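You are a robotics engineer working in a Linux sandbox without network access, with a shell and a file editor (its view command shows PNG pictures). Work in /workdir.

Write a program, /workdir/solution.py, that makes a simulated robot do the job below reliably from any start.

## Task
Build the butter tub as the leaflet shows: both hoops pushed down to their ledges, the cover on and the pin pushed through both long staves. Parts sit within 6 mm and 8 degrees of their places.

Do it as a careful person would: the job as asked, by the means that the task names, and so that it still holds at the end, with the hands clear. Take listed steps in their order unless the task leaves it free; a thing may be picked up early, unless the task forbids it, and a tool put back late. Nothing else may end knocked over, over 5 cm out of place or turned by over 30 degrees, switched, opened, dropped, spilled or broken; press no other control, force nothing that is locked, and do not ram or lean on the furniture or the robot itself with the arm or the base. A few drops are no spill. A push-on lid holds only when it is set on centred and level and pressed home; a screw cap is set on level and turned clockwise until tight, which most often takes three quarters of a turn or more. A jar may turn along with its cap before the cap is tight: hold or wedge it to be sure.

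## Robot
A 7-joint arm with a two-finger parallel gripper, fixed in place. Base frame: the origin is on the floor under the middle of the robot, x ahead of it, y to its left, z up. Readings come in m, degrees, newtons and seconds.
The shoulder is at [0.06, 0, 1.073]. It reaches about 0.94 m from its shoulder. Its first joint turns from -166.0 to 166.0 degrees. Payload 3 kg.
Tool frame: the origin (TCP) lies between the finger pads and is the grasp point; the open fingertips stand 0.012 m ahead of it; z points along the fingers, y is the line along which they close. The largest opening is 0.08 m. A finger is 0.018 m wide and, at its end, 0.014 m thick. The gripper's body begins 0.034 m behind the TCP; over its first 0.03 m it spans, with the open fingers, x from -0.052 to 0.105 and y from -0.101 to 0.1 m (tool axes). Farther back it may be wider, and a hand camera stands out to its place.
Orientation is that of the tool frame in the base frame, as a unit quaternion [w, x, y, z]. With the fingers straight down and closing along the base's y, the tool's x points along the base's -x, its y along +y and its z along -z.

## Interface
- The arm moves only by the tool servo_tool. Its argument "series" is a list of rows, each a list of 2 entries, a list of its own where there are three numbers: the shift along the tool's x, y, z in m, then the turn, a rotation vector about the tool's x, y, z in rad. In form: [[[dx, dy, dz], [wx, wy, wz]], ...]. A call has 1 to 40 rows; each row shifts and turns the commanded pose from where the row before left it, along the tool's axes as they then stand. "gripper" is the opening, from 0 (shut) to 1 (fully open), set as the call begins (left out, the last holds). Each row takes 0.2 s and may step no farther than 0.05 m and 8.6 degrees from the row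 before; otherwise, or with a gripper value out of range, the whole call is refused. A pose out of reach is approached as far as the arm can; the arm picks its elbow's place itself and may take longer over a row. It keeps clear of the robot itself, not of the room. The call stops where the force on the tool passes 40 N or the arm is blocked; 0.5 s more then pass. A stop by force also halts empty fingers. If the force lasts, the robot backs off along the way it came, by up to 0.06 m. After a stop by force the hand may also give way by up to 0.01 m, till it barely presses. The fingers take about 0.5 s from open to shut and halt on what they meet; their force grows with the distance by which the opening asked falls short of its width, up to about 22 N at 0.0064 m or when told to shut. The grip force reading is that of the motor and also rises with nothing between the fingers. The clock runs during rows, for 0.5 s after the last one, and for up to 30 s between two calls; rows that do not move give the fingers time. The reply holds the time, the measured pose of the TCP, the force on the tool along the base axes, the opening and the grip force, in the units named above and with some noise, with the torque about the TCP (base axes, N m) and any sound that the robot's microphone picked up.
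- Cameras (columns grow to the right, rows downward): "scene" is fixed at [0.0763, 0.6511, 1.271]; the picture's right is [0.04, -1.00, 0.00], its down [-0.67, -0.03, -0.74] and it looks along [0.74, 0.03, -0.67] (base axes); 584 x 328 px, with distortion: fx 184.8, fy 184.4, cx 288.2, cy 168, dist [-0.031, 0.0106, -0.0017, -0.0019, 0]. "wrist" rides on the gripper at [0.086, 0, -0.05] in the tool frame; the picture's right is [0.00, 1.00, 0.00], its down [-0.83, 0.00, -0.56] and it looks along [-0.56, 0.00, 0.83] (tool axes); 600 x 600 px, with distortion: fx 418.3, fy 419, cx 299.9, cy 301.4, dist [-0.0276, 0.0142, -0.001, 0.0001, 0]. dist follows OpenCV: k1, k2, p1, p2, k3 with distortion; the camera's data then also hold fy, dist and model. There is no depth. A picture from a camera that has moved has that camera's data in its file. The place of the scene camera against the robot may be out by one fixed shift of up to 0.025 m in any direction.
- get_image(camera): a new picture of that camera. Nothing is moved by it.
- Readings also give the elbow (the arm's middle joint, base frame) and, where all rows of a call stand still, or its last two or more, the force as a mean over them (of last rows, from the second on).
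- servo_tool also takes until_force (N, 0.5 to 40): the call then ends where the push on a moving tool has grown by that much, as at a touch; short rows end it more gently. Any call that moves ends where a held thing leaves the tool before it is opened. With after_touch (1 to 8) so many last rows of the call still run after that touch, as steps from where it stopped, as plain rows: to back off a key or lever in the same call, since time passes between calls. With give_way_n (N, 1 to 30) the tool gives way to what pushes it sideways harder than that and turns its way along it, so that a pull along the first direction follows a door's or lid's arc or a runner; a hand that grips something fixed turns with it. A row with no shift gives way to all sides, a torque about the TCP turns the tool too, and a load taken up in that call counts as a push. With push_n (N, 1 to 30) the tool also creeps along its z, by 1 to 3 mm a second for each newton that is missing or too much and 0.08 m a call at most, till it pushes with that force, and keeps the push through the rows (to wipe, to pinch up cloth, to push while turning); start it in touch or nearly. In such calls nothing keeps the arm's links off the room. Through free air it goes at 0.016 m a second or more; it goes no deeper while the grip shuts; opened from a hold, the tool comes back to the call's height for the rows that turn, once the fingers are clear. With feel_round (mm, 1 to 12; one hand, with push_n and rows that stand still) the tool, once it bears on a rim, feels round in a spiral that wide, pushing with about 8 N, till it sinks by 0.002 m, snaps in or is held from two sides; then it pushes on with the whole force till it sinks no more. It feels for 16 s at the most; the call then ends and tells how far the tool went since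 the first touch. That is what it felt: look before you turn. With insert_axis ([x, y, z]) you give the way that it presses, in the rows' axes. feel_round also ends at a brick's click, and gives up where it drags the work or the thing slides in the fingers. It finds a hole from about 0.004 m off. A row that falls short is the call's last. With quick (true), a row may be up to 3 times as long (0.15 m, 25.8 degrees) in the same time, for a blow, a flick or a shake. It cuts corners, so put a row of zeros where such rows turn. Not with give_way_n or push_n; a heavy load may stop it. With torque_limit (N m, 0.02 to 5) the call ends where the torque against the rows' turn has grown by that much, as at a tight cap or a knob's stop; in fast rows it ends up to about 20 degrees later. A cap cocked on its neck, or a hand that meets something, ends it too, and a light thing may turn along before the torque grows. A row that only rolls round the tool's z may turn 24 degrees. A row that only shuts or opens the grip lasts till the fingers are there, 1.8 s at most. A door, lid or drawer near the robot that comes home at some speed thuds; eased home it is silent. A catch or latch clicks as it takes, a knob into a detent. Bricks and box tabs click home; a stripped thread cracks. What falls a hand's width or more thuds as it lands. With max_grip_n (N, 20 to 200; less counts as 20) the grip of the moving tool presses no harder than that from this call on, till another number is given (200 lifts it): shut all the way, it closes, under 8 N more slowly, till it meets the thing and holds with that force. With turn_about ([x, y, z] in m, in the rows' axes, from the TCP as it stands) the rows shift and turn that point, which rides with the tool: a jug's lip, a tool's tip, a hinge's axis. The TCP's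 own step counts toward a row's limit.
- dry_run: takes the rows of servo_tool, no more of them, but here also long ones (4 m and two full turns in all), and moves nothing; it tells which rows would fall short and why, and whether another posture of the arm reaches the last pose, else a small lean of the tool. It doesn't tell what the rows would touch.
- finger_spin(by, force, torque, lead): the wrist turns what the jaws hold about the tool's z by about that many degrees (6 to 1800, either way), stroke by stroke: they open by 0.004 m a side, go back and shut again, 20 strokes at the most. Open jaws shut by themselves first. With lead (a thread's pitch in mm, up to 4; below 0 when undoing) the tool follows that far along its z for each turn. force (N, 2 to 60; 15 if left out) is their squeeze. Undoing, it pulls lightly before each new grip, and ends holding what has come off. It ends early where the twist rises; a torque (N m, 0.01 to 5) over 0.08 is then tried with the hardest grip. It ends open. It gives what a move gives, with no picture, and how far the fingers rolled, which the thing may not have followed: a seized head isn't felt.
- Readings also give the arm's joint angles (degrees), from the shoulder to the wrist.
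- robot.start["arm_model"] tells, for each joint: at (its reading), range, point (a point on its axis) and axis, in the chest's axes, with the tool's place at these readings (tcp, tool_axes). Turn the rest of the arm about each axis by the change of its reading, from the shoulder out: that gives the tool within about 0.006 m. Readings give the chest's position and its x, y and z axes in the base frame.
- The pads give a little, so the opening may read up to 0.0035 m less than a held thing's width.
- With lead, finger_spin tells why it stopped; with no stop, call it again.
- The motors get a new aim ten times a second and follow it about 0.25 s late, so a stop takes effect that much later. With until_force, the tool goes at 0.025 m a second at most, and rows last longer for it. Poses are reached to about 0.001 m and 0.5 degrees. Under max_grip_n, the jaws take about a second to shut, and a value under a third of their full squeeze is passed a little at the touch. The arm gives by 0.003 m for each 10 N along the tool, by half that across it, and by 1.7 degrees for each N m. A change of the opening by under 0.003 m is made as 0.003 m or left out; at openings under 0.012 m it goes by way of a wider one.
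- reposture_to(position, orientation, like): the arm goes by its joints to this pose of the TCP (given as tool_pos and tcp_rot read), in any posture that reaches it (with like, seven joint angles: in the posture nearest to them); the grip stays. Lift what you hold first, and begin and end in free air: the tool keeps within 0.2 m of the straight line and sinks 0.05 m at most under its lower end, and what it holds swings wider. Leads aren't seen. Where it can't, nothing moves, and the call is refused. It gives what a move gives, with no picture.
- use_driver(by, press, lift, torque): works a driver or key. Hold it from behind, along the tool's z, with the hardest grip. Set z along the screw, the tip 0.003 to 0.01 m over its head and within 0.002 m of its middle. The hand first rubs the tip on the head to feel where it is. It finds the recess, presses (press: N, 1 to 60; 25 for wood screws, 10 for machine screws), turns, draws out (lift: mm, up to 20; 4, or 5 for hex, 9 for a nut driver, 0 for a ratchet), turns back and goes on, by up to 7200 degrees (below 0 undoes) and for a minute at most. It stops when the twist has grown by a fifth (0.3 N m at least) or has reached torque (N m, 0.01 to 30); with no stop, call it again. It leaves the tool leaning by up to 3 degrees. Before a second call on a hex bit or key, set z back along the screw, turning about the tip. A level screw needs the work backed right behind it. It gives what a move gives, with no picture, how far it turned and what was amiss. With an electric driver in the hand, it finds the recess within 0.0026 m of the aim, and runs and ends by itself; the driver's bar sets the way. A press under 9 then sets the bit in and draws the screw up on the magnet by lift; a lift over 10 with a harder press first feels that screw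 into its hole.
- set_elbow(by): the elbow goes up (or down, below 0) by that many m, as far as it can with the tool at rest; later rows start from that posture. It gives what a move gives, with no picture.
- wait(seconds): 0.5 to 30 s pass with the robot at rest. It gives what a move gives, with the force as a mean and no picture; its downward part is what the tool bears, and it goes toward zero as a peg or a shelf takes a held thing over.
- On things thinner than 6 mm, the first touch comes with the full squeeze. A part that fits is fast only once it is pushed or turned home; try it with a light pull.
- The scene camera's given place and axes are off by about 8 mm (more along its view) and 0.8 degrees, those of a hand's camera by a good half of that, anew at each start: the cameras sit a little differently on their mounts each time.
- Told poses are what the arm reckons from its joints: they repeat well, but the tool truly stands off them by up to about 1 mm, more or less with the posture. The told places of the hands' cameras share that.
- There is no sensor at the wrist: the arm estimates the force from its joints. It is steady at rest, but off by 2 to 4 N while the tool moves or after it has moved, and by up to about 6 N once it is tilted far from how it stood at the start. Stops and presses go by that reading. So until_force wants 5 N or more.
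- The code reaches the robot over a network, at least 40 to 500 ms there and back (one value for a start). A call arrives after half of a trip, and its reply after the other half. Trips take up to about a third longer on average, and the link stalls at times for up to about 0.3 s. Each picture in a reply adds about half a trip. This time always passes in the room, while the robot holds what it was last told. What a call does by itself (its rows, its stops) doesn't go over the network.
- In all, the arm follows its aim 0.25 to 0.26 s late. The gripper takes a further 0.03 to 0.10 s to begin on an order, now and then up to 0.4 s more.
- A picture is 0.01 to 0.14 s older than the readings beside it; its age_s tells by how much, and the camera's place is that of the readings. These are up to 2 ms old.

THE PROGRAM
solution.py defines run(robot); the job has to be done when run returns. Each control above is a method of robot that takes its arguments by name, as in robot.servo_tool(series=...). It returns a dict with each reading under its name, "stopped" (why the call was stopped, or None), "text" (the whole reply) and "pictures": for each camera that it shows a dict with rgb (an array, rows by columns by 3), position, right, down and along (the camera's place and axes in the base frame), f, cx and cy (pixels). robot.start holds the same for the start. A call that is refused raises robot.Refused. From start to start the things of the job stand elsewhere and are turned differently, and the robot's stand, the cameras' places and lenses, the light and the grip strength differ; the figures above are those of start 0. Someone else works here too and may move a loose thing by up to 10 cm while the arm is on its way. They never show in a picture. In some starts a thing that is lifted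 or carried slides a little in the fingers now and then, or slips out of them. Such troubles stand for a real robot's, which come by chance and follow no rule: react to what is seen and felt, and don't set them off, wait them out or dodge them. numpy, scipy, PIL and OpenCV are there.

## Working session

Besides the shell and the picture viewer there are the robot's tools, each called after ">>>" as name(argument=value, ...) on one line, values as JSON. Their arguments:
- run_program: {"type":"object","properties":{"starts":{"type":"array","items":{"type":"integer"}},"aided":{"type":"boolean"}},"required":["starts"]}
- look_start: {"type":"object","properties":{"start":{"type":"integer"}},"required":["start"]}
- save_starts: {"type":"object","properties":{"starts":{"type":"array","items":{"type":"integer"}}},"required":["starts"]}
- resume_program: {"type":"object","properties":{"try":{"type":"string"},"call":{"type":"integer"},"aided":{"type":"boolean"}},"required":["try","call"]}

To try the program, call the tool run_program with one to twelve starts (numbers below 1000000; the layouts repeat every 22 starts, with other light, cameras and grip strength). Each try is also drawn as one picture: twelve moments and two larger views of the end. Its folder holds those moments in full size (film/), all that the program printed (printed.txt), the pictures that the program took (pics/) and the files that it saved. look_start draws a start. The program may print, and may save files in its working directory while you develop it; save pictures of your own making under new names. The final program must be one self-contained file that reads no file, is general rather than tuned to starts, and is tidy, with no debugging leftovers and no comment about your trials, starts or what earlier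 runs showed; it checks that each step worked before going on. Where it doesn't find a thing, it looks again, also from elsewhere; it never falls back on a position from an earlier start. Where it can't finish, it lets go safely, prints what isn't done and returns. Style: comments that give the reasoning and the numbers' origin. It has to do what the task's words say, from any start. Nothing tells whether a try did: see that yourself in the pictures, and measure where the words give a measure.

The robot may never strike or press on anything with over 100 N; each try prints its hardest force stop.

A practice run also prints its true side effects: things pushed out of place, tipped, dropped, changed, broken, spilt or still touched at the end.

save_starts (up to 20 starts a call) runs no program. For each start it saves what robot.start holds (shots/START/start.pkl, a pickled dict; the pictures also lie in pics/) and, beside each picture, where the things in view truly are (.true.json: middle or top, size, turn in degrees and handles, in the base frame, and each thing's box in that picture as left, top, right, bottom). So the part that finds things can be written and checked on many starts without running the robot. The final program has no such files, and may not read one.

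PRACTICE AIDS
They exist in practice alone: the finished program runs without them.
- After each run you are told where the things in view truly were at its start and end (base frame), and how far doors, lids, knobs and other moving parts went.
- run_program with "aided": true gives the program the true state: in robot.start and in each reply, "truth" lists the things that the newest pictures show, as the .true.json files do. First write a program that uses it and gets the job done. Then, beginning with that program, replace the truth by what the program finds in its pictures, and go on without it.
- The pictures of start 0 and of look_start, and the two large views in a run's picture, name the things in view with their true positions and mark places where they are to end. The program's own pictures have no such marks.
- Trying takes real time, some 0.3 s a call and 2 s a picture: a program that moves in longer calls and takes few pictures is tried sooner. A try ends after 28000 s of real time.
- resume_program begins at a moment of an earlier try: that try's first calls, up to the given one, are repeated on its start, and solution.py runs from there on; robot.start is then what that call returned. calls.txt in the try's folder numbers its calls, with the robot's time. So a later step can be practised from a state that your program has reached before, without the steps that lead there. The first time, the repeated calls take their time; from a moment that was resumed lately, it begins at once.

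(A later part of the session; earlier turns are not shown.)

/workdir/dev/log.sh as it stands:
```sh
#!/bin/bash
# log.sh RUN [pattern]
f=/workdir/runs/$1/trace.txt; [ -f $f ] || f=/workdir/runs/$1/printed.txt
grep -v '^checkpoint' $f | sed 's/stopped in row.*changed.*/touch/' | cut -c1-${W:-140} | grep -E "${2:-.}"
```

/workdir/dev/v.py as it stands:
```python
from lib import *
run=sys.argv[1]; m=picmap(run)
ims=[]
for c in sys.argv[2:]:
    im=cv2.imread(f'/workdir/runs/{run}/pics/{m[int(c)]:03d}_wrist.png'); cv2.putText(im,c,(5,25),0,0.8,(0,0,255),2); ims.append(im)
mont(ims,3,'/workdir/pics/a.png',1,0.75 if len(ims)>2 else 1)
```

>>> run_program(starts=[272,273,274,275,276,277,278,279], aided=true)

```text
start 272: the program ran to its end; ended at 1950 s after 1361 calls; force stops 1, the hardest at 40 N; side effects: none; picture: runs/048_start272/film.png
truly, at the start (base frame, m): long stave middle [0.015, 0.602, 0.725], turned 102.0 degrees; short stave middle [0.27, 0.421, 0.792], turned -68.0 degrees; short stave middle [0.362, 0.245, 0.736], turned -112.0 degrees; short stave middle [0.124, 0.704, 0.782], turned -172.0 degrees; short stave middle [0.026, 0.595, 0.738], turned -78.0 degrees; long stave middle [0.186, 0.569, 0.759], turned 151.0 degrees; short stave middle [0.204, 0.47, 0.736], turned 81.0 degrees; short stave middle [0.274, 0.329, 0.736], turned 144.0 degrees; short stave middle [0.365, 0.38, 0.765], turned -25.0 degrees; short stave middle [0.389, 0.497, 0.736], turned -146.0 degrees; light hoop middle [0.559, 0.255, 0.738], turned -45.0 degrees; dark hoop middle [0.519, 0.034, 0.738], turned 53.0 degrees; tub cover middle [0.754, 0.112, 0.746], turned 2.0 degrees; locking pin middle [0.433, 0.131, 0.737], turned 65.0 degrees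; tub bottom middle [0.417, 0.361, 0.744], turned -45.0 degrees; stave board middle [0.382, 0.325, 0.736], turned -45.0 degrees
truly, at the end (base frame, m): long stave middle [0.377, 0.405, 0.825], turned 137.0 degrees; short stave middle [0.41, 0.424, 0.798], turned 101.0 degrees; short stave middle [0.449, 0.419, 0.798], turned 64.0 degrees; short stave middle [0.476, 0.393, 0.797], turned 28.0 degrees; long stave middle [0.466, 0.321, 0.825], turned -44.0 degrees; short stave middle [0.395, 0.308, 0.797], turned -115.0 degrees; short stave middle [0.368, 0.334, 0.797], turned -151.0 degrees; short stave middle [0.361, 0.371, 0.797], turned 173.0 degrees; light hoop middle [0.421, 0.364, 0.797], turned -177.0 degrees; dark hoop middle [0.422, 0.365, 0.84], turned 62.0 degrees; tub cover middle [0.422, 0.365, 0.869], turned -43.0 degrees; locking pin middle [0.425, 0.36, 0.892], turned -43.0 degrees; tub bottom middle [0.422, 0.364, 0.744], turned -43.0 degrees; stave board middle [0.383, 0.327, 0.736], turned -45.0 degrees; butter tub leaflet middle [0.717, 0.443, 0.853], turned -45.0 degrees
[101 t140 c41] STOP servo_tool [-2.4  0.2  1.1] stopped in row 1: the held thing left the tool; the 
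[127 t166 c45] Trouble: the short stave slipped out of the fingers
[141 t189 c47] STOP servo_tool [-0.6 -0.1 -0.1] stopped in row 5: the force on the tool passed its l
[375 t517 c73] Trouble: the long stave was not where it had been seen
BOARD moved [-0.   1.6  0. ] [-0.  0. -0.]
BOARD moved [-1.4 -0.9 -0. ] [-0.  0. -0.]
[883 t1271 c131] STOP reposture_to [-1.9 -1.1  1.3] the held thing left the tool; the commanded pose
[909 t1295 c137] Trouble: the short stave slipped out of the fingers
[964 t1372 c144] Trouble: the short stave was not where it had been seen
[1024 t1464 c149] ENTER FAILED
[1028 t1471 c149] ENTER FAILED
[1031 t1473 c150] Trouble: the tub is not where it was
BOARD moved [0.7 1.7 0. ] [-0. -0.  0.]
The tub is built.

start 273: the program ran to its end; ended at 1558 s after 1034 calls; force stops 1, the hardest at 40 N; side effects: none; picture: runs/048_start273/film.png
truly, at the start (base frame, m): long stave middle [0.284, 0.334, 0.767], turned -137.0 degrees; short stave middle [0.287, 0.389, 0.792], turned 120.0 degrees; short stave middle [0.315, 0.539, 0.753], turned 45.0 degrees; short stave middle [0.166, 0.548, 0.736], turned 154.0 degrees; short stave middle [0.205, 0.382, 0.792], turned -45.0 degrees; long stave middle [0.31, 0.58, 0.82], turned 140.0 degrees; short stave middle [0.292, 0.314, 0.759], turned 69.0 degrees; short stave middle [0.419, 0.384, 0.792], turned -21.0 degrees; short stave middle [0.233, 0.628, 0.736], turned 83.0 degrees; short stave middle [0.223, 0.46, 0.792], turned 71.0 degrees; light hoop middle [0.664, 0.189, 0.738], turned -158.0 degrees; dark hoop middle [0.556, -0.006, 0.738], turned -111.0 degrees; tub cover middle [0.824, 0.009, 0.745], turned 1.0 degrees; locking pin middle [0.365, 0.186, 0.747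], turned -45.0 degrees; tub bottom middle [0.488, 0.29, 0.744], turned -45.0 degrees; stave board middle [0.452, 0.255, 0.736], turned -45.0 degrees
truly, at the end (base frame, m): long stave middle [0.445, 0.335, 0.825], turned 135.0 degrees; short stave middle [0.516, 0.345, 0.797], turned 63.0 degrees; short stave middle [0.427, 0.301, 0.797], turned 171.0 degrees; short stave middle [0.459, 0.236, 0.797], turned -117.0 degrees; long stave middle [0.531, 0.247, 0.825], turned -46.0 degrees; short stave middle [0.497, 0.23, 0.798], turned -81.0 degrees; short stave middle [0.433, 0.264, 0.797], turned -153.0 degrees; short stave middle [0.479, 0.352, 0.797], turned 99.0 degrees; light hoop middle [0.489, 0.291, 0.797], turned -22.0 degrees; dark hoop middle [0.488, 0.292, 0.84], turned -98.0 degrees; tub cover middle [0.488, 0.292, 0.869], turned -45.0 degrees; locking pin middle [0.492, 0.289, 0.892], turned -45.0 degrees; tub bottom middle [0.488, 0.291, 0.744], turned -45.0 degrees; stave board middle [0.453, 0.255, 0.736], turned -45.0 degrees; butter tub leaflet middle [0.816, 0.366, 0.853], turned -50.0 degrees
[207 t333 c70] Trouble: the long stave was not where it had been seen
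[222 t357 c73] STOP servo_tool [0.2 0.4 4.9] stopped in row 1: the force on the tool passed its limi
[224 t361 c73] Trouble: the fingers did not get hold of the long stave
[251 t404 c76] STOP servo_tool [3.4 2.7 0.4] stopped in row 5: the held thing left the tool; the com
[252 t405 c76] ENTER FAILED
[278 t435 c79] Trouble: the long stave slipped out of the fingers
The tub is built.

start 274: the program ran to its end; ended at 1553 s after 983 calls; force stops 0; side effects: none; picture: runs/048_start274/film.png
truly, at the start (base frame, m): long stave middle [0.227, 0.729, 0.744], turned 146.0 degrees; short stave middle [0.124, 0.68, 0.726], turned 59.0 degrees; short stave middle [0.343, 0.491, 0.736], turned 174.0 degrees; short stave middle [0.201, 0.554, 0.759], turned -160.0 degrees; short stave middle [0.443, 0.366, 0.761], turned -159.0 degrees; long stave middle [0.3, 0.746, 0.734], turned -34.0 degrees; short stave middle [0.302, 0.398, 0.759], turned 129.0 degrees; short stave middle [0.178, 0.591, 0.78], turned 50.0 degrees; short stave middle [0.143, 0.552, 0.793], turned -42.0 degrees; short stave middle [0.389, 0.654, 0.736], turned 81.0 degrees; light hoop middle [0.665, 0.29, 0.738], turned -45.0 degrees; dark hoop middle [0.718, -0.005, 0.738], turned 43.0 degrees; tub cover middle [0.765, 0.183, 0.746], turned 128.0 degrees; locking pin middle [0.523, 0.192, 0.738], turned -42.0 degrees
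truly, at the end (base frame, m): long stave middle [0.566, 0.352, 0.825], turned -45.0 degrees; short stave middle [0.469, 0.367, 0.797], turned -153.0 degrees; short stave middle [0.495, 0.34, 0.797], turned -117.0 degrees; short stave middle [0.463, 0.404, 0.797], turned 171.0 degrees; long stave middle [0.48, 0.438, 0.825], turned 135.0 degrees; short stave middle [0.552, 0.449, 0.797], turned 63.0 degrees; short stave middle [0.514, 0.456, 0.797], turned 99.0 degrees; light hoop middle [0.522, 0.395, 0.797], turned 74.0 degrees; dark hoop middle [0.522, 0.395, 0.84], turned 73.0 degrees; tub cover middle [0.523, 0.396, 0.869], turned 135.0 degrees; locking pin middle [0.526, 0.39, 0.892], turned -45.0 degrees; tub bottom middle [0.524, 0.395, 0.744], turned -45.0 degrees; stave board middle [0.488, 0.361, 0.736], turned -45.0 degrees
[482 t766 c90] Trouble: seen closely, the short stave cannot be taken as planned
The tub is built.

start 275: the program ran to its end; ended at 1613 s after 1052 calls; force stops 0; side effects: none; picture: runs/048_start275/film.png
truly, at the start (base frame, m): long stave middle [0.264, 0.619, 0.761], turned 45.0 degrees; short stave middle [0.305, 0.544, 0.759], turned 41.0 degrees; short stave middle [0.334, 0.363, 0.792], turned -63.0 degrees; short stave middle [0.354, 0.419, 0.736], turned -66.0 degrees; short stave middle [0.438, 0.535, 0.736], turned -35.0 degrees; long stave middle [0.106, 0.733, 0.727], turned -26.0 degrees; short stave middle [0.27, 0.758, 0.735], turned 73.0 degrees; short stave middle [0.377, 0.652, 0.733], turned 45.0 degrees; short stave middle [0.184, 0.632, 0.756], turned 135.0 degrees; short stave middle [0.167, 0.576, 0.737], turned 141.0 degrees; light hoop middle [0.544, 0.174, 0.738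], turned 52.0 degrees; dark hoop middle [0.669, -0.051, 0.737], turned 6.0 degrees; tub cover middle [0.791, 0.133, 0.746], turned 46.0 degrees; locking pin middle [0.365, 0.257, 0.747], turned -45.0 degrees
truly, at the end (base frame, m): long stave middle [0.531, 0.318, 0.825], turned -45.0 degrees; short stave middle [0.479, 0.422, 0.797], turned 98.0 degrees; short stave middle [0.427, 0.371, 0.797], turned 171.0 degrees; long stave middle [0.444, 0.405, 0.825], turned 135.0 degrees; short stave middle [0.46, 0.307, 0.797], turned -117.0 degrees; short stave middle [0.433, 0.334, 0.797], turned -153.0 degrees; light hoop middle [0.487, 0.362, 0.798], turned -99.0 degrees; dark hoop middle [0.487, 0.363, 0.84], turned 21.0 degrees; tub cover middle [0.487, 0.363, 0.869], turned 135.0 degrees; locking pin middle [0.492, 0.356, 0.892], turned -45.0 degrees; tub bottom middle [0.488, 0.361, 0.744], turned -45.0 degrees; stave board middle [0.453, 0.326, 0.736], turned -45.0 degrees; butter tub leaflet middle [0.779, 0.494, 0.853], turned -50.0 degrees
BOARD moved [-0.5  1.2 -0. ] [ 0.  -0.  -0.1]
[974 t1508 c122] Trouble: the tub has moved
The tub is built.

start 276: the program ran to its end; ended at 1871 s after 1026 calls; force stops 0; side effects: none; picture: runs/048_start276/film.png
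truly, at the start (base frame, m): long stave middle [0.157, 0.596, 0.733], turned 178.0 degrees; short stave middle [0.423, 0.333, 0.736], turned 172.0 degrees; short stave middle [0.192, 0.634, 0.727], turned 176.0 degrees; short stave middle [0.496, 0.377, 0.736], turned -77.0 degrees; short stave middle [0.504, 0.469, 0.736], turned -150.0 degrees; long stave middle [0.257, 0.577, 0.748], turned 130.0 degrees; short stave middle [0.41, 0.266, 0.792], turned 106.0 degrees; short stave middle [0.465, 0.525, 0.736], turned 38.0 degrees; short stave middle [0.394, 0.41, 0.757], turned -135.0 degrees; short stave middle [0.344, 0.575, 0.755], turned 45.0 degrees; light hoop middle [0.7, 0.184, 0.738], turned -45.0 degrees; dark hoop middle [0.76, -0.049, 0.738], turned 147.0 degrees; tub cover middle [0.856, 0.115, 0.746], turned -140.0 degrees; locking pin middle [0.557, 0.128, 0.738], turned -36.0 degrees
truly, at the end (base frame, m): long stave middle [0.602, 0.247, 0.825], turned -45.0 degrees; short stave middle [0.531, 0.235, 0.797], turned -117.0 degrees; long stave middle [0.515, 0.333, 0.825], turned 135.0 degrees; short stave middle [0.549, 0.35, 0.797], turned 99.0 degrees; short stave middle [0.504, 0.261, 0.797], turned -152.0 degrees; short stave middle [0.586, 0.345, 0.797], turned 63.0 degrees; short stave middle [0.498, 0.299, 0.797], turned 171.0 degrees; light hoop middle [0.558, 0.291, 0.797], turned 128.0 degrees; dark hoop middle [0.559, 0.291, 0.84], turned 178.0 degrees; tub cover middle [0.558, 0.291, 0.869], turned 135.0 degrees; locking pin middle [0.562, 0.285, 0.892], turned -45.0 degrees; tub bottom middle [0.559, 0.29, 0.744], turned -45.0 degrees; stave board middle [0.523, 0.254, 0.736], turned -45.0 degrees; butter tub leaflet middle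 [0.887, 0.364, 0.853], turned -52.0 degrees
[228 t424 c65] MOVE long stave (-416,-10,18) up [ 0.63 -0.77  0.  ] -> NUDGE (-430,-159,18) cinf
The tub is built.

start 277: the program ran to its end; ended at 2242 s after 1402 calls; force stops 0; side effects: none; picture: runs/048_start277/film.png
truly, at the start (base frame, m): long stave middle [0.439, -0.161, 0.759], turned -45.0 degrees; short stave middle [0.366, -0.287, 0.792], turned -28.0 degrees; short stave middle [0.572, -0.311, 0.74], turned 10.0 degrees; short stave middle [0.322, -0.418, 0.765], turned 63.0 degrees; short stave middle [0.487, -0.347, 0.755], turned 122.0 degrees; long stave middle [0.518, -0.426, 0.737], turned -68.0 degrees; short stave middle [0.187, -0.434, 0.736], turned -9.0 degrees; short stave middle [0.508, -0.083, 0.782], turned -119.0 degrees; short stave middle [0.562, -0.14, 0.734], turned -143.0 degrees; short stave middle [0.633, -0.225, 0.737], turned 94.0 degrees; light hoop middle [0.187, -0.649, 0.738], turned -116.0 degrees; dark hoop middle [-0.008, -0.559, 0.738], turned 92.0 degrees; tub cover middle [0.02, -0.831, 0.746], turned -44.0 degrees; locking pin middle [0.186, -0.365, 0.747], turned -135.0 degrees; tub bottom middle [0.29, -0.488, 0.744], turned -135.0 degrees; stave board middle [0.255, -0.453, 0.736], turned -135.0 degrees
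truly, at the end (base frame, m): long stave middle [0.246, -0.532, 0.825], turned -135.0 degrees; short stave middle [0.234, -0.461, 0.797], turned 153.0 degrees; short stave middle [0.28, -0.549, 0.797], turned -99.0 degrees; short stave middle [0.344, -0.516, 0.798], turned -26.0 degrees; long stave middle [0.332, -0.445, 0.825], turned 45.0 degrees; short stave middle [0.229, -0.498, 0.797], turned -171.0 degrees; short stave middle [0.318, -0.543, 0.798], turned -62.0 degrees; short stave middle [0.261, -0.434, 0.797], turned 117.0 degrees; short stave middle [0.298, -0.428, 0.797], turned 81.0 degrees; light hoop middle [0.289, -0.489, 0.797], turned -10.0 degrees; dark hoop middle [0.29, -0.488, 0.84], turned -161.0 degrees; tub cover middle [0.29, -0.489, 0.869], turned 45.0 degrees; locking pin middle [0.186, -0.365, 0.747], turned -135.0 degrees; stave board middle [0.255, -0.453, 0.736], turned -135.0 degrees; tub bottom middle [0.289, -0.488, 0.744], turned -135.0 degrees
[194 t320 c59] STOP reposture_to [ 1.3  1.6 -1.7] the held thing left the tool; the commanded pose i
[221 t351 c75] Trouble: the long stave slipped out of the fingers
[1043 t1690 c145] Trouble: no pin can be taken
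[1126 t1809 c150] Trouble: no pin can be taken
[1160 t1863 c157] Trouble: the pin was not where it had been seen
[1232 t1958 c174] Trouble: no pin can be taken
[1272 t2024 c189] Trouble: the pin was not where it had been seen
[1309 t2082 c203] Trouble: the pin was not where it had been seen
[1344 t2142 c212] Trouble: the pin was not where it had been seen
BOARD moved [-1.8  1.5  0. ] [0.  0.  0.1]
[1364 t2185 c217] Trouble: seen closely, the pin cannot be taken as planned
[1378 t2205 c220] Trouble: the pin seems to have moved
[1400 t2235 c222] Trouble: the pin seems to have moved
Not done: putting the pin on.

start 278: the program ran to its end; ended at 2340 s after 1176 calls; force stops 0; side effects: none; picture: runs/048_start278/film.png
truly, at the start (base frame, m): long stave middle [0.326, 0.494, 0.765], turned 45.0 degrees; short stave middle [0.107, 0.79, 0.726], turned 22.0 degrees; short stave middle [0.259, 0.407, 0.759], turned -90.0 degrees; short stave middle [0.123, 0.619, 0.747], turned -84.0 degrees; short stave middle [0.112, 0.694, 0.732], turned -90.0 degrees; long stave middle [0.194, 0.441, 0.759], turned 47.0 degrees; short stave middle [0.187, 0.49, 0.759], turned -166.0 degrees; short stave middle [0.027, 0.604, 0.729], turned -44.0 degrees; short stave middle [0.238, 0.741, 0.736], turned 76.0 degrees; short stave middle [0.311, 0.635, 0.736], turned -171.0 degrees; light hoop middle [0.594, 0.29, 0.738], turned -45.0 degrees; dark hoop middle [0.513, 0.116, 0.738], turned -16.0 degrees; tub cover middle [0.767, 0.147, 0.746], turned 28.0 degrees; locking pin middle [0.33, 0.292, 0.747], turned -45.0 degrees; stave board middle [0.417, 0.361, 0.736], turned -45.0 degrees; tub bottom middle [0.453, 0.396, 0.744], turned -45.0 degrees
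truly, at the end (base frame, m): long stave middle [0.497, 0.351, 0.825], turned -45.0 degrees; short stave middle [0.584, 0.002, 0.736], turned -60.0 degrees; short stave middle [0.443, 0.456, 0.797], turned 99.0 degrees; short stave middle [0.508, 0.424, 0.797], turned 28.0 degrees; short stave middle [0.481, 0.451, 0.797], turned 63.0 degrees; long stave middle [0.409, 0.439, 0.825], turned 135.0 degrees; short stave middle [0.514, 0.385, 0.797], turned -9.0 degrees; short stave middle [0.268, 0.586, 0.792], turned 135.0 degrees; short stave middle [0.13, 0.527, 0.792], turned -45.0 degrees; short stave middle [0.092, 0.565, 0.792], turned -44.0 degrees; light hoop middle [0.594, 0.29, 0.738], turned -45.0 degrees; dark hoop middle [0.48, 0.155, 0.738], turned -62.0 degrees; tub cover middle [0.711, 0.208, 0.746], turned -15.0 degrees; locking pin middle [0.33, 0.292, 0.747], turned -45.0 degrees; wrapped cheese middle [0.824, -0.194, 0.74], turned -49.0 degrees; pasta box middle [0.905, -0.141, 0.75], turned -42.0 degrees
BOARD moved [1.7 0.1 0. ] [ 0. -0.  0.]
BOARD moved [-1.7 -0.2 -0. ] [ 0. -0. -0.]
[522 t853 c92] Trouble: the short stave was not where it had been seen
[820 t1478 c262] STOP servo_tool [1.6 1.2 1. ] stopped in row 1: the held thing left the tool; the c
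[844 t1506 c264] Trouble: the short stave slipped out of the fingers
Not done: the staves, putting the light hoop on, pushing the light hoop down, putting the dark hoop

start 279: the program ran to its end; ended at 2612 s after 1526 calls; force stops 0; side effects: none; picture: runs/048_start279/film.png
truly, at the start (base frame, m): long stave middle [0.269, 0.763, 0.731], turned -85.0 degrees; short stave middle [0.559, 0.182, 0.736], turned 51.0 degrees; short stave middle [0.15, 0.638, 0.735], turned 8.0 degrees; short stave middle [0.605, 0.456, 0.736], turned 5.0 degrees; short stave middle [0.5, 0.549, 0.736], turned 122.0 degrees; long stave middle [0.353, 0.462, 0.735], turned 12.0 degrees; short stave middle [0.25, 0.734, 0.741], turned 78.0 degrees; short stave middle [0.229, 0.544, 0.756], turned -126.0 degrees; short stave middle [0.129, 0.584, 0.755], turned 137.0 degrees; short stave middle [0.183, 0.58, 0.756], turned -36.0 degrees; light hoop middle [0.665, 0.29, 0.738], turned -45.0 degrees; dark hoop middle [0.649, 0.055, 0.738], turned 152.0 degrees; tub cover middle [0.855, 0.103, 0.744], turned 162.0 degrees; locking pin middle [0.401, 0.292, 0.747], turned -45.0 degrees; stave board middle [0.488, 0.361, 0.736], turned -45.0 degrees; tub bottom middle [0.523, 0.396, 0.744], turned -45.0 degrees
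truly, at the end (base frame, m): long stave middle [0.568, 0.351, 0.825], turned -45.0 degrees; short stave middle [0.463, 0.405, 0.797], turned 171.0 degrees; short stave middle [0.533, 0.335, 0.797], turned -81.0 degrees; short stave middle [0.641, 0.504, 0.738], turned -131.0 degrees; short stave middle [0.585, 0.386, 0.797], turned -9.0 degrees; long stave middle [0.481, 0.44, 0.825], turned 135.0 degrees; short stave middle [0.515, 0.456, 0.797], turned 99.0 degrees; short stave middle [0.593, 0.463, 0.737], turned -25.0 degrees; short stave middle [0.579, 0.424, 0.797], turned 27.0 degrees; short stave middle [0.553, 0.451, 0.797], turned 63.0 degrees; light hoop middle [0.665, 0.29, 0.738], turned -45.0 degrees; dark hoop middle [0.649, 0.056, 0.738], turned 152.0 degrees; tub cover middle [0.855, 0.103, 0.744], turned 162.0 degrees; locking pin middle [0.401, 0.293, 0.747], turned -45.0 degrees; stave board middle [0.488, 0.361, 0.736], turned -45.0 degrees
[183 t292 c55] Trouble: the short stave slipped out of the fingers
[528 t878 c86] STOP reposture_to [ 2.6 -3.4  0.5] the held thing left the tool; the commanded pose i
[560 t921 c92] Trouble: the short stave slipped out of the fingers
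[847 t1509 c313] Trouble: no short stave can be taken
[923 t1633 c409] Trouble: no short stave can be taken
[996 t1750 c498] Trouble: no short stave can be taken
[1074 t1876 c595] Trouble: no short stave can be taken
[1147 t1996 c680] Trouble: no short stave can be taken
[1222 t2115 c770] Trouble: no short stave can be taken
[1302 t2247 c855] Trouble: no short stave can be taken
[1375 t2366 c961] Trouble: no short stave can be taken
[1452 t2490 c1059] Trouble: no short stave can be taken
[1526 t2612 c1148] Trouble: no short stave can be taken
Not done: the staves, putting the light hoop on, pushing the light hoop down, putting the dark hoop
```

```bash
cd /workdir/dev; W=200 ./log.sh 048_start277 'MOVE|Trouble|SEARCH|CAL|GIVING' | tail -42
```

```text
[1160 t1863 c157] SEARCH 4 missing {'pin': 1} strays 1 UNSEEN [('locking pin', [-14.0, -161.0, 17.0], 0), ('pasta box', [699.0, -59.0, 20.0], 0), ('address label', [710.0, 81.0, 65.0], 0), ('wrapped c
[1160 t1863 c157] Trouble: the pin was not where it had been seen
[1232 t1958 c174] SEARCH 20 missing {} strays 1 UNSEEN [('locking pin', [-14.0, -161.0, 17.0], 0), ('address label', [710.0, 81.0, 65.0], 0), ('wrapped cheese', [680.0, -155.0, 10.0], 0), ('pasta box'
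[1232 t1958 c174] Trouble: no pin can be taken
[1243 t1986 c175] MOVE pin (-26,-167,23) up [-0.99  0.14 -0.07] -> pin (4,0,162) c0.4
[1272 t2024 c189] SEARCH 7 missing {} strays 5 UNSEEN [('locking pin', [-14.0, -161.0, 17.0], 0)] UNTRUE []
[1272 t2024 c189] Trouble: the pin was not where it had been seen
[1281 t2047 c190] MOVE pin (-21,-165,26) up [-0.99  0.16  0.05] -> pin (5,0,163) c0.2
[1309 t2082 c203] SEARCH 7 missing {} strays 8 UNSEEN [('locking pin', [-14.0, -161.0, 17.0], 0)] UNTRUE []
[1309 t2082 c203] Trouble: the pin was not where it had been seen
[1318 t2104 c203] MOVE pin (-223,-218,6) up [-0.99  0.14  0.09] -> pin (5,0,162) c0.5
[1344 t2142 c212] SEARCH 6 missing {} strays 8 UNSEEN [('locking pin', [-14.0, -161.0, 17.0], 0)] UNTRUE []
[1344 t2142 c212] Trouble: the pin was not where it had been seen
[1354 t2161 c217] MOVE pin (-24,-219,2) up [-1.   -0.    0.04] -> None (215,-125,8) c3.4
[1364 t2185 c217] Trouble: seen closely, the pin cannot be taken as planned
[1373 t2195 c219] MOVE pin (-26,-220,0) up [-1.   -0.01 -0.01] -> slide 0 (-81,-220,0) cinf
[1378 t2205 c220] Trouble: the pin seems to have moved
[1387 t2215 c222] MOVE pin (-26,-220,0) up [-1.   -0.06 -0.01] -> slide 0 (-106,-220,0) cinf
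[1400 t2235 c222] Trouble: the pin seems to have moved
GIVING UP (dev)
GIVING UP (dev)
GIVING UP (dev)
GIVING UP (dev)
GIVING UP (dev)
GIVING UP (dev)
GIVING UP (dev)
GIVING UP (dev)
GIVING UP (dev)
GIVING UP (dev)
GIVING UP (dev)
GIVING UP (dev)
GIVING UP (dev)
GIVING UP (dev)
GIVING UP (dev)
GIVING UP (dev)
GIVING UP (dev)
GIVING UP (dev)
GIVING UP (dev)
GIVING UP (dev)
GIVING UP (dev)
GIVING UP (dev)
GIVING UP (dev)
```

```bash
cd /workdir/dev; W=170 ./log.sh 048_start278 'MOVE|Trouble|SEARCH|GIVING|BUG' | tail -60
```

```text
[85 t109 c42] SEARCH 26 missing {} strays 1 UNSEEN [('address label', [709.0, 81.0, 65.0], 0), ('pasta box', [700.0, -59.0, 20.0], 0), ('wrapped cheese', [680.0, -154.0, 
[85 t109 c44] MOVE long stave (-159,-21,35) up [1.   0.01 0.1 ] -> 0 (64,-0,95) c0.6
[117 t190 c46] MOVE long stave (-214,-151,29) up [1. 0. 0.] -> 5 (-63,-0,95) c1.0
[149 t241 c49] MOVE short stave (-254,-122,29) up [ 1. -0.  0.] -> None (-265,5,62) c2.4
[177 t286 c52] MOVE short stave (-265,5,62) up [-0.  0.  1.] -> 1 (52,39,68) c1.5
[211 t339 c55] MOVE short stave (-145,-130,29) up [ 1. -0.  0.] -> None (-210,5,63) c2.5
[238 t383 c57] MOVE short stave (-210,4,62) up [-0.  0.  1.] -> 4 (-51,38,68) c1.5
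[270 t432 c61] MOVE short stave (-391,-75,17) up [0.96 0.27 0.1 ] -> None (-265,5,62) c2.3
[298 t477 c63] MOVE short stave (-265,5,62) up [-0. -0.  1.] -> 2 (21,61,68) c0.4
[333 t535 c66] MOVE short stave (-452,-30,2) up [-1.   -0.01  0.08] -> None (-375,-135,62) c4.0
[360 t581 c68] MOVE short stave (-376,-135,62) up [-0. -0.  1.] -> 3 (-21,60,68) c0.4
[417 t666 c72] SEARCH 7 missing {} strays 1 UNSEEN [] UNTRUE []
[417 t666 c74] MOVE short stave (-396,92,6) up [-0.99  0.09 -0.07] -> None (390,-150,6) c3.7
[442 t711 c80] MOVE short stave (-523,35,-4) up [-0.99 -0.09 -0.07] -> None (290,-0,6) c4.5
[475 t779 c89] MOVE short stave (-269,69,6) up [-1.   -0.07 -0.07] -> slide 0 (-205,164,-4) cinf
[522 t853 c92] SEARCH 7 missing {} strays 0 UNSEEN [] UNTRUE []
[522 t853 c92] Trouble: the short stave was not where it had been seen
[522 t853 c98] MOVE short stave (-448,-154,-1) up [-0.96  0.28 -0.  ] -> slide 10 (-448,-166,-1) cinf
[543 t893 c105] MOVE short stave (-451,-163,-4) up [-0.99  0.07 -0.07] -> slide 0 (-478,-136,-4) cinf
[557 t920 c113] MOVE short stave (-226,146,-4) up [-0.99 -0.07 -0.07] -> slide 0 (-243,163,-4) cinf
[578 t962 c125] MOVE dark hoop (241,-155,9) up [0. 0. 1.] -> None (190,-150,8) c3.0
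[603 t1012 c136] MOVE short stave (391,-150,6) up [-1.   -0.   -0.09] -> None (-210,5,62) c2.7
[633 t1073 c152] MOVE short stave (-241,165,-4) up [-0.99  0.09 -0.07] -> None (-320,-135,62) c3.8
[659 t1126 c168] MOVE short stave (-477,-138,-4) up [-0.99 -0.08 -0.08] -> None (-265,5,62) c3.8
[688 t1186 c185] MOVE short stave (-210,4,62) up [-0. -0.  1.] -> None (-375,-135,62) c2.1
[717 t1244 c205] MOVE short stave (-320,-135,63) up [0. 0. 1.] -> None (-155,-135,62) c2.1
[742 t1303 c222] MOVE short stave (291,0,6) up [-1.   -0.01 -0.09] -> None (340,-125,6) c3.4
[774 t1372 c242] MOVE short stave (-375,-135,62) up [-0. -0.  1.] -> None (-320,-135,62) c2.0
[799 t1428 c261] MOVE short stave (-155,-135,62) up [-0.  0.  1.] -> None (-375,-135,62) c2.1
[844 t1506 c264] SEARCH 7 missing {} strays 0 UNSEEN [] UNTRUE []
[844 t1506 c264] Trouble: the short stave slipped out of the fingers
[844 t1506 c283] MOVE short stave (-155,-137,63) up [-0. -0.  1.] -> None (-375,-135,62) c2.1
[870 t1572 c304] MOVE short stave (-375,-135,62) up [-0. -0.  1.] -> None (-155,-135,62) c2.1
[896 t1637 c325] MOVE short stave (-155,-135,62) up [-0.  0.  1.] -> None (-375,-135,62) c2.1
[922 t1700 c345] MOVE short stave (-264,5,63) up [0. 0. 1.] -> None (-210,5,62) c1.6
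[948 t1762 c367] MOVE short stave (-211,5,62) up [-0.  0.  1.] -> None (-265,5,62) c1.7
[971 t1817 c385] MOVE cover (398,46,16) up [-0. -0.  1.] -> None (365,50,16) c3.0
[997 t1879 c404] MOVE short stave (340,-125,6) up [-1.   -0.   -0.09] -> slide 0 (340,-125,6) cinf
[1017 t1926 c423] MOVE short stave (340,-125,6) up [-0.99 -0.08 -0.07] -> slide 0 (323,-142,6) cinf
[1031 t1966 c444] MOVE short stave (321,-143,7) up [-0.99 -0.08 -0.07] -> slide 0 (310,-147,6) cinf
[1045 t2007 c463] MOVE cover (365,49,16) up [-0. -0.  1.] -> None (365,-0,16) c3.0
[1069 t2063 c483] MOVE short stave (311,-148,7) up [-0.99 -0.07 -0.07] -> slide 0 (311,-172,6) cinf
[1089 t2112 c504] MOVE cover (365,-0,16) up [-0.  0.  1.] -> None (315,50,16) c3.4
[1113 t2168 c521] MOVE short stave (311,-172,7) up [-0.99 -0.08 -0.07] -> slide 0 (333,-163,6) cinf
[1133 t2216 c541] MOVE short stave (329,-166,7) up [-0.99  0.07 -0.07] -> slide 0 (329,-178,6) cinf
[1147 t2256 c559] MOVE short stave (328,-177,7) up [-0.99 -0.07 -0.07] -> slide 0 (352,-177,6) cinf
[1161 t2296 c577] MOVE short stave (350,-176,6) up [-0.99 -0.08 -0.07] -> slide 0 (372,-185,6) cinf
```

```bash
cd /workdir/dev; W=170 ./log.sh 048_start279 'MOVE|Trouble|SEARCH|GIVING|BUG' | head -48
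```

```text
[91 t122 c43] SEARCH 27 missing {} strays 0 UNSEEN [('address label', [710.0, 81.0, 65.0], 0), ('wrapped cheese', [680.0, -155.0, 10.0], 0), ('pasta box', [700.0, -59.0, 
[91 t122 c46] MOVE short stave (-125,92,6) up [-0.99  0.09 -0.07] -> None (-210,5,63) c3.4
[118 t198 c48] MOVE short stave (15,100,6) up [-0.99 -0.09 -0.07] -> slide -22 (-80,164,-4) cinf
[140 t230 c50] MOVE short stave (2,111,6) up [-1.    0.06 -0.07] -> None (-265,-135,62) c3.2
[183 t292 c55] SEARCH 7 missing {'short stave': 1} strays 6 UNSEEN [('short stave', [7.0, 160.0, 8.0], 90)] UNTRUE []
[183 t292 c55] Trouble: the short stave slipped out of the fingers
[183 t292 c57] MOVE long stave (-168,-74,5) up [-1.   -0.07 -0.05] -> None (315,25,5) c5.3
[210 t341 c59] MOVE long stave (315,26,5) up [-1.   -0.   -0.05] -> 5 (-64,0,95) c1.5
[245 t398 c62] MOVE short stave (-432,46,12) up [-0.97  0.22  0.11] -> None (-155,-135,62) c2.6
[270 t445 c64] MOVE long stave (-440,80,1) up [-0.98 -0.18  0.04] -> slide 0 (-431,71,1) cinf
[290 t482 c66] MOVE long stave (-437,73,4) up [-0.97 -0.24  0.04] -> None (-265,5,90) c2.9
[309 t516 c69] MOVE long stave (-264,6,90) up [-0. -0.  1.] -> 0 (63,0,95) c0.2
[344 t571 c72] MOVE short stave (-210,5,63) up [ 0. -0.  1.] -> 1 (53,39,67) c1.5
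[378 t629 c75] MOVE short stave (-154,-136,63) up [ 0. -0.  1.] -> 4 (-51,39,67) c1.5
[414 t692 c79] MOVE short stave (-412,-146,25) up [0.87 0.   0.5 ] -> None (-265,5,62) c1.8
[442 t740 c81] MOVE short stave (-265,5,62) up [-0.  0.  1.] -> 2 (20,61,68) c0.5
[476 t797 c84] MOVE short stave (-313,-104,26) up [-0.94  0.07  0.34] -> None (-320,5,63) c2.2
[507 t845 c86] MOVE short stave (-320,5,62) up [-0. -0.  1.] -> 3 (-18,61,68) c0.5
[560 t921 c92] SEARCH 7 missing {'short stave': 1} strays 6 UNSEEN [('short stave', [7.0, 160.0, 8.0], 90)] UNTRUE []
[560 t921 c92] Trouble: the short stave slipped out of the fingers
[560 t921 c112] MOVE short stave (-370,-111,26) up [-1.    0.08 -0.01] -> None (-265,5,62) c2.8
[587 t993 c134] MOVE short stave (-266,5,62) up [-0.  0.  1.] -> 3 (-19,61,68) c0.5
[621 t1068 c157] MOVE short stave (176,-126,6) up [-0.99  0.09 -0.07] -> None (-375,5,62) c3.6
[647 t1132 c178] MOVE short stave (-375,4,62) up [-0.  0.  1.] -> 6 (-51,-38,68) c1.9
[689 t1219 c201] MOVE short stave (-436,-93,6) up [-0.99 -0.09 -0.14] -> None (-320,5,63) c2.3
[715 t1285 c223] MOVE short stave (-320,5,63) up [0. 0. 1.] -> 9 (53,-38,68) c1.5
[774 t1391 c229] SEARCH 7 missing {'short stave': 1} strays 7 UNSEEN [('short stave', [7.0, 160.0, 8.0], 90)] UNTRUE []
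[847 t1509 c313] SEARCH 22 missing {'short stave': 1} strays 3 UNSEEN [('short stave', [7.0, 160.0, 8.0], 90), ('address label', [710.0, 81.0, 65.0], 0), ('wrapped cheese
[847 t1509 c313] Trouble: no short stave can be taken
[923 t1633 c409] SEARCH 22 missing {'short stave': 1} strays 4 UNSEEN [('short stave', [7.0, 160.0, 8.0], 90), ('address label', [710.0, 81.0, 65.0], 0), ('wrapped cheese
[923 t1633 c409] Trouble: no short stave can be taken
[996 t1750 c498] SEARCH 22 missing {'short stave': 1} strays 6 UNSEEN [('short stave', [7.0, 160.0, 8.0], 90), ('address label', [710.0, 81.0, 65.0], 0), ('wrapped cheese
[996 t1750 c498] Trouble: no short stave can be taken
[1074 t1876 c595] SEARCH 22 missing {'short stave': 1} strays 3 UNSEEN [('short stave', [7.0, 160.0, 8.0], 90), ('address label', [710.0, 81.0, 65.0], 0), ('wrapped chees
[1074 t1876 c595] Trouble: no short stave can be taken
[1147 t1996 c680] SEARCH 22 missing {'short stave': 1} strays 3 UNSEEN [('short stave', [7.0, 160.0, 8.0], 90), ('address label', [710.0, 81.0, 65.0], 0), ('label feeder'
[1147 t1996 c680] Trouble: no short stave can be taken
[1222 t2115 c770] SEARCH 22 missing {'short stave': 1} strays 5 UNSEEN [('short stave', [7.0, 160.0, 8.0], 90), ('address label', [710.0, 81.0, 65.0], 0), ('wrapped chees
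[1222 t2115 c770] Trouble: no short stave can be taken
[1302 t2247 c855] SEARCH 21 missing {'short stave': 1} strays 3 UNSEEN [('short stave', [7.0, 160.0, 8.0], 90), ('address label', [710.0, 81.0, 65.0], 0), ('wrapped chees
[1302 t2247 c855] Trouble: no short stave can be taken
[1375 t2366 c961] SEARCH 22 missing {'short stave': 1} strays 5 UNSEEN [('short stave', [7.0, 160.0, 8.0], 90), ('address label', [710.0, 81.0, 65.0], 0), ('wrapped chees
[1375 t2366 c961] Trouble: no short stave can be taken
[1452 t2490 c1059] SEARCH 22 missing {'short stave': 1} strays 1 UNSEEN [('short stave', [7.0, 160.0, 8.0], 90), ('address label', [710.0, 81.0, 65.0], 0), ('wrapped chee
[1452 t2490 c1059] Trouble: no short stave can be taken
[1526 t2612 c1148] SEARCH 22 missing {'long stave': -1, 'short stave': 1} strays 1 UNSEEN [('short stave', [7.0, 160.0, 8.0], 90), ('address label', [710.0, 81.0, 65.0], 
[1526 t2612 c1148] Trouble: no short stave can be taken
GIVING UP (dev)
```

```bash
cd /workdir/dev; W=260 ./log.sh 048_start277 'pin|SEARCH' | cut -c1-260 | head -24; grep -n "def find_pins" -A95 src/50_finding.py
```

```text
[86 t114 c50] SEARCH 25 missing {'pin': 1} strays 5 UNSEEN [('locking pin', [-14.0, -161.0, 17.0], 0), ('address label', [710.0, 81.0, 65.0], 0), ('pasta box', [699.0, -59.0, 20.0], 0), ('wrapped cheese', [680.0, -155.0, 10.0], 0)] UNTRUE []
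[221 t351 c75] SEARCH 7 missing {'pin': 1} strays 3 UNSEEN [('locking pin', [-14.0, -161.0, 17.0], 0)] UNTRUE []
[1043 t1690 c145] SEARCH 20 missing {} strays 3 UNSEEN [('locking pin', [-14.0, -161.0, 17.0], 0), ('address label', [710.0, 81.0, 65.0], 0), ('pasta box', [699.0, -59.0, 20.0], 0), ('wrapped cheese', [680.0, -155.0, 10.0], 0)] UNTRUE ['pin s0.46 at [817.1 -40
[1043 t1690 c145] Trouble: no pin can be taken
   update pin True s0.44 2 [ 1.4  0.3 23.7] [-1.6 -1.4  6.4]
[1126 t1809 c150] SEARCH 21 missing {} strays 1 UNSEEN [('locking pin', [-14.0, -161.0, 17.0], 0), ('address label', [710.0, 81.0, 65.0], 0), ('pasta box', [699.0, -59.0, 20.0], 0), ('wrapped cheese', [680.0, -155.0, 10.0], 0)] UNTRUE ['pin s0.44 at [813.8 -17
[1126 t1809 c150] Trouble: no pin can be taken
   update pin False s0.44 2 [0. 0. 0.] [-0. -0. -0.]
   update pin False s0.44 4 [0. 0. 0.] [-0. -0. -0.]
[1160 t1863 c157] SEARCH 4 missing {'pin': 1} strays 1 UNSEEN [('locking pin', [-14.0, -161.0, 17.0], 0), ('pasta box', [699.0, -59.0, 20.0], 0), ('address label', [710.0, 81.0, 65.0], 0), ('wrapped cheese', [680.0, -155.0, 10.0], 0)] UNTRUE []
[1160 t1863 c157] Trouble: the pin was not where it had been seen
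[1232 t1958 c174] SEARCH 20 missing {} strays 1 UNSEEN [('locking pin', [-14.0, -161.0, 17.0], 0), ('address label', [710.0, 81.0, 65.0], 0), ('wrapped cheese', [680.0, -155.0, 10.0], 0), ('pasta box', [699.0, -59.0, 20.0], 0)] UNTRUE ['pin s0.37 at [ -25.7 -1
[1232 t1958 c174] Trouble: no pin can be taken
[1243 t1986 c175] MOVE pin (-26,-167,23) up [-0.99  0.14 -0.07] -> pin (4,0,162) c0.4
   update pin False s0.37 2 [0. 0. 0.] [0. 0. 0.]
   update pin False s0.37 6 [0. 0. 0.] [0. 0. 0.]
[1272 t2024 c189] SEARCH 7 missing {} strays 5 UNSEEN [('locking pin', [-14.0, -161.0, 17.0], 0)] UNTRUE []
[1272 t2024 c189] Trouble: the pin was not where it had been seen
[1281 t2047 c190] MOVE pin (-21,-165,26) up [-0.99  0.16  0.05] -> pin (5,0,163) c0.2
   update pin False s0.37 2 [0. 0. 0.] [0. 0. 0.]
   update pin False s0.37 6 [0. 0. 0.] [0. 0. 0.]
[1309 t2082 c203] SEARCH 7 missing {} strays 8 UNSEEN [('locking pin', [-14.0, -161.0, 17.0], 0)] UNTRUE []
[1309 t2082 c203] Trouble: the pin was not where it had been seen
[1318 t2104 c203] MOVE pin (-223,-218,6) up [-0.99  0.14  0.09] -> pin (5,0,162) c0.5
467:def find_pins(views, others, middle, half, floor):
468-    """What may be the pin, on the table, on the board, on its rests or leaning on something; the likeliest first."""
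469-    pins = []
470-    for z in (7, 17, 27, 40):
471-        for T in dull_rods(views, middle, half, floor + z * MM, boxes_of(small(others))):
472-            guess = Part(PIN, T)
473-            near = showing(views, guess.middle, 6)
474-            if len(near) > 1:
475-                pins.append(settle_pin(T, near, near_boxes(guess, near, solid(others))))
476-    return sorted((p for p in pins if p.score > 0.36 and p.middle[2] > floor and not clash(p, others)), key=lambda p: -p.score)
```

```bash
cd /workdir/dev; sed -n 395,476p src/50_finding.py; grep -n "PIN = " -B3 -A22 src/20_parts.py; grep -E 'get_image' /workdir/runs/048_start277/calls.txt | awk '$1>1230 && $1<1275' | tr '\n' ';'; python v.py 048_start277 1237 1243 1250
```

```text
    """The boxes within the parts: what lies behind them is hidden for certain."""
    return np.concatenate([NO_BOXES] + [placed(p.T, p.shape.core) for p in parts])


def small(parts):
    """The parts whose images may be blanked out in a search: all but the board and the leaflet, which lie behind others."""
    return [p for p in parts if p.shape.size < 0.15]


def best_of(guesses, views, others, reaches=(7, 5, 3, 2, 2)):
    """Fit the guesses; the best one that is well borne out and takes no other part's room, or None."""
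    found = []
    for guess in guesses:
        near = showing(views, guess.middle, 6)
        if len(near) > 1 and not clash(guess, others, 6 * MM):
            cover = near_boxes(guess, near, solid(others))
            if rate(fit(guess, near, cover, reaches), near, cover).score > 0.4 and not clash(guess, others):
                found.append(guess)
    return max(found, key=lambda p: p.score, default=None)


def find_flat(shape, views, others, middle, half, floor):
    """A hoop or the cover, lying on the table, on the board, or across the board's edge."""
    yaws = np.arange(18) * 10 * DEG if shape is COVER else [0]
    taken = grown(boxes_of(small(others)), 1.5 * MM)
    guesses = lay(shape, 17 * MM, views, middle, half, floor + np.array([1, 10, 18]) * MM, yaws, 9, taken)
    found = best_of([Part(shape, guess.T) for guess in guesses], views, others)
    # Across the board's edge, or tipped onto its rim, the part leans by up to 12 degrees. One rim may
    # also be taken for the other, so the likeliest places are tried at more heights and leans.
    tips = [nudged(np.eye(4), shape.middle, np.r_[0, 0, 0, 9 * DEG * level_dir(k * np.pi / 3)]) for k in range(6)]
    for guess in ([found] if found else []) + guesses[:4]:
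        if found and found.score > 0.6:
            break
        level = pose(axes(UP, guess.T[:3, 0]), np.r_[guess.middle[:2], floor + BOARD_THICKNESS])
        trials = [shifted(level, z * MM * UP) for z in (-10, -4, 0, 6)] + [shifted(level, -2 * MM * UP) @ tip for tip in tips]
        found = max(filter(None, [found, best_of([Part(shape, T) for T in trials], views, others)]),
                    key=lambda p: p.score, default=None)
    return found


def dull_rods(views, middle, half, z, without, cell=2.5 * MM):
    """Poses of a level pin at this height along the dullest narrow strips, with the head at either end."""
    grid = level_grid(middle, half, cell, z)
    found = looks = 0
    for view in views:
        pixels = view.pixels(grid)
        shown = view.lookup(view.uncovered(view.free.copy(), without), pixels) * np.float32(norm(view.eye - grid, axis=2) ** -3)
        found, looks = found + view.sample(pixels, view.dullness) * shown, looks + shown
    flat = np.where(looks > 0, found / np.maximum(looks, 1e-6), np.nan).astype(np.float32)
    best, yaws = np.zeros(flat.shape, np.float32), np.zeros(flat.shape)
    for yaw in np.arange(60) * 3 * DEG:
        step = np.round(level_dir(yaw + np.pi / 2)[1::-1] * 0.012 / cell).astype(int)
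        ridge = np.minimum(flat - np.roll(flat, step, (0, 1)), flat - np.roll(flat, -step, (0, 1)))
        xy = np.round(np.linspace(-0.08, 0.08, 64)[:, None] * level_dir(yaw)[:2] / cell).astype(int)
        kernel = np.zeros((2 * np.abs(xy).max() + 1,) * 2, np.float32)
        np.add.at(kernel, tuple((xy[:, ::-1] + np.abs(xy).max()).T), 1)
        match = cv2.filter2D(np.tanh(np.nan_to_num(ridge) / 0.5), -1, kernel, borderType=cv2.BORDER_CONSTANT)
        best, yaws = np.maximum(best, match), np.where(match > best, yaw, yaws)
    return [pose(axes(side * level_dir(yaws[cell]), -UP), grid[cell]) @ pose(p=-PIN.middle)
            for cell in peaks(best, 8, 21) for side in (-1, 1)]


def settle_pin(T, views, cover):
    """The pin that a guess comes to; the guess is also tried slid along its length and tipped."""
    merit = partial(pin_scores, views=views, cover=cover)
    poses = pose(axes(T[:3, 2], (1e-3, 0, -1)), T[:3, 3]) @ np.array([
        nudged(np.eye(4), PIN.middle, np.array([0, 0, slide * MM, 0, tip * DEG, 0]))
        for slide in range(-36, 37, 4) for tip in (0, -7, 7, -16, 16)])
    poses, scores = climb(PIN, poses[np.argsort(-merit(poses))[:2]], merit, (3, 3, 2, 2, 1, 1))
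    return rate(fit(Part(PIN, poses[scores.argmax()]), views, cover, (3, 2, 2)), views, cover)


def find_pins(views, others, middle, half, floor):
    """What may be the pin, on the table, on the board, on its rests or leaning on something; the likeliest first."""
    pins = []
    for z in (7, 17, 27, 40):
        for T in dull_rods(views, middle, half, floor + z * MM, boxes_of(small(others))):
            guess = Part(PIN, T)
            near = showing(views, guess.middle, 6)
            if len(near) > 1:
                pins.append(settle_pin(T, near, near_boxes(guess, near, solid(others))))
    return sorted((p for p in pins if p.score > 0.36 and p.middle[2] > floor and not clash(p, others)), key=lambda p: -p.score)
190-LIGHT_HOOP, DARK_HOOP = hoop_shape("light hoop", 66.6), hoop_shape("dark hoop", 63.6)
191-BOTTOM, FLOOR = bottom_shape(rim=True), bottom_shape(rim=False)
192-BOARD, RACKS = board_shape(rim=True), board_shape(rim=False)
193:COVER, PIN = cover_shape(), pin_shape()
194-
195-
196-class Part:
197-    """A shape and the pose at which it was last seen."""
198-
199-    def __init__(self, shape, T, score=0.0):
200-        self.shape, self.T, self.score = shape, T, score
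201-        self.gain = self.lead = self.shown = 0.0
202-        self.failed = []        # grasps that did not hold, as tool poses in the part's frame
203-        self.shoves = 0         # how often it was moved only to make room
204-        self.doubts = 0         # how many close looks running did not bear it out
205-
206-    @property
207-    def boxes(self):
208-        return placed(self.T, self.shape.boxes)
209-
210-    @property
211-    def middle(self):
212-        return apply(self.T, self.shape.middle)
213-
214-
215-def boxes_of(parts):
1232 1957.8 s get_image;1237 1980.5 s get_image;1240 1983.5 s get_image;1243 1986.4 s get_image;1246 1991.5 s get_image;1249 1996.4 s get_image;1253 2002.1 s get_image;1256 2005.5 s get_image;1259 2008.7 s get_image;1262 2011.6 s get_image;1265 2016.7 s get_image;1269 2021.1 s get_image;1272 2024.0 s get_image;Traceback (most recent call last):
  File "/workdir/dev/v.py", line 5, in <module>
    im=cv2.imread(f'/workdir/runs/{run}/pics/{m[int(c)]:03d}_wrist.png'); cv2.putText(im,c,(5,25),0,0.8,(0,0,255),2); ims.append(im)
                                              ~^^^^^^^^
KeyError: 1250
```

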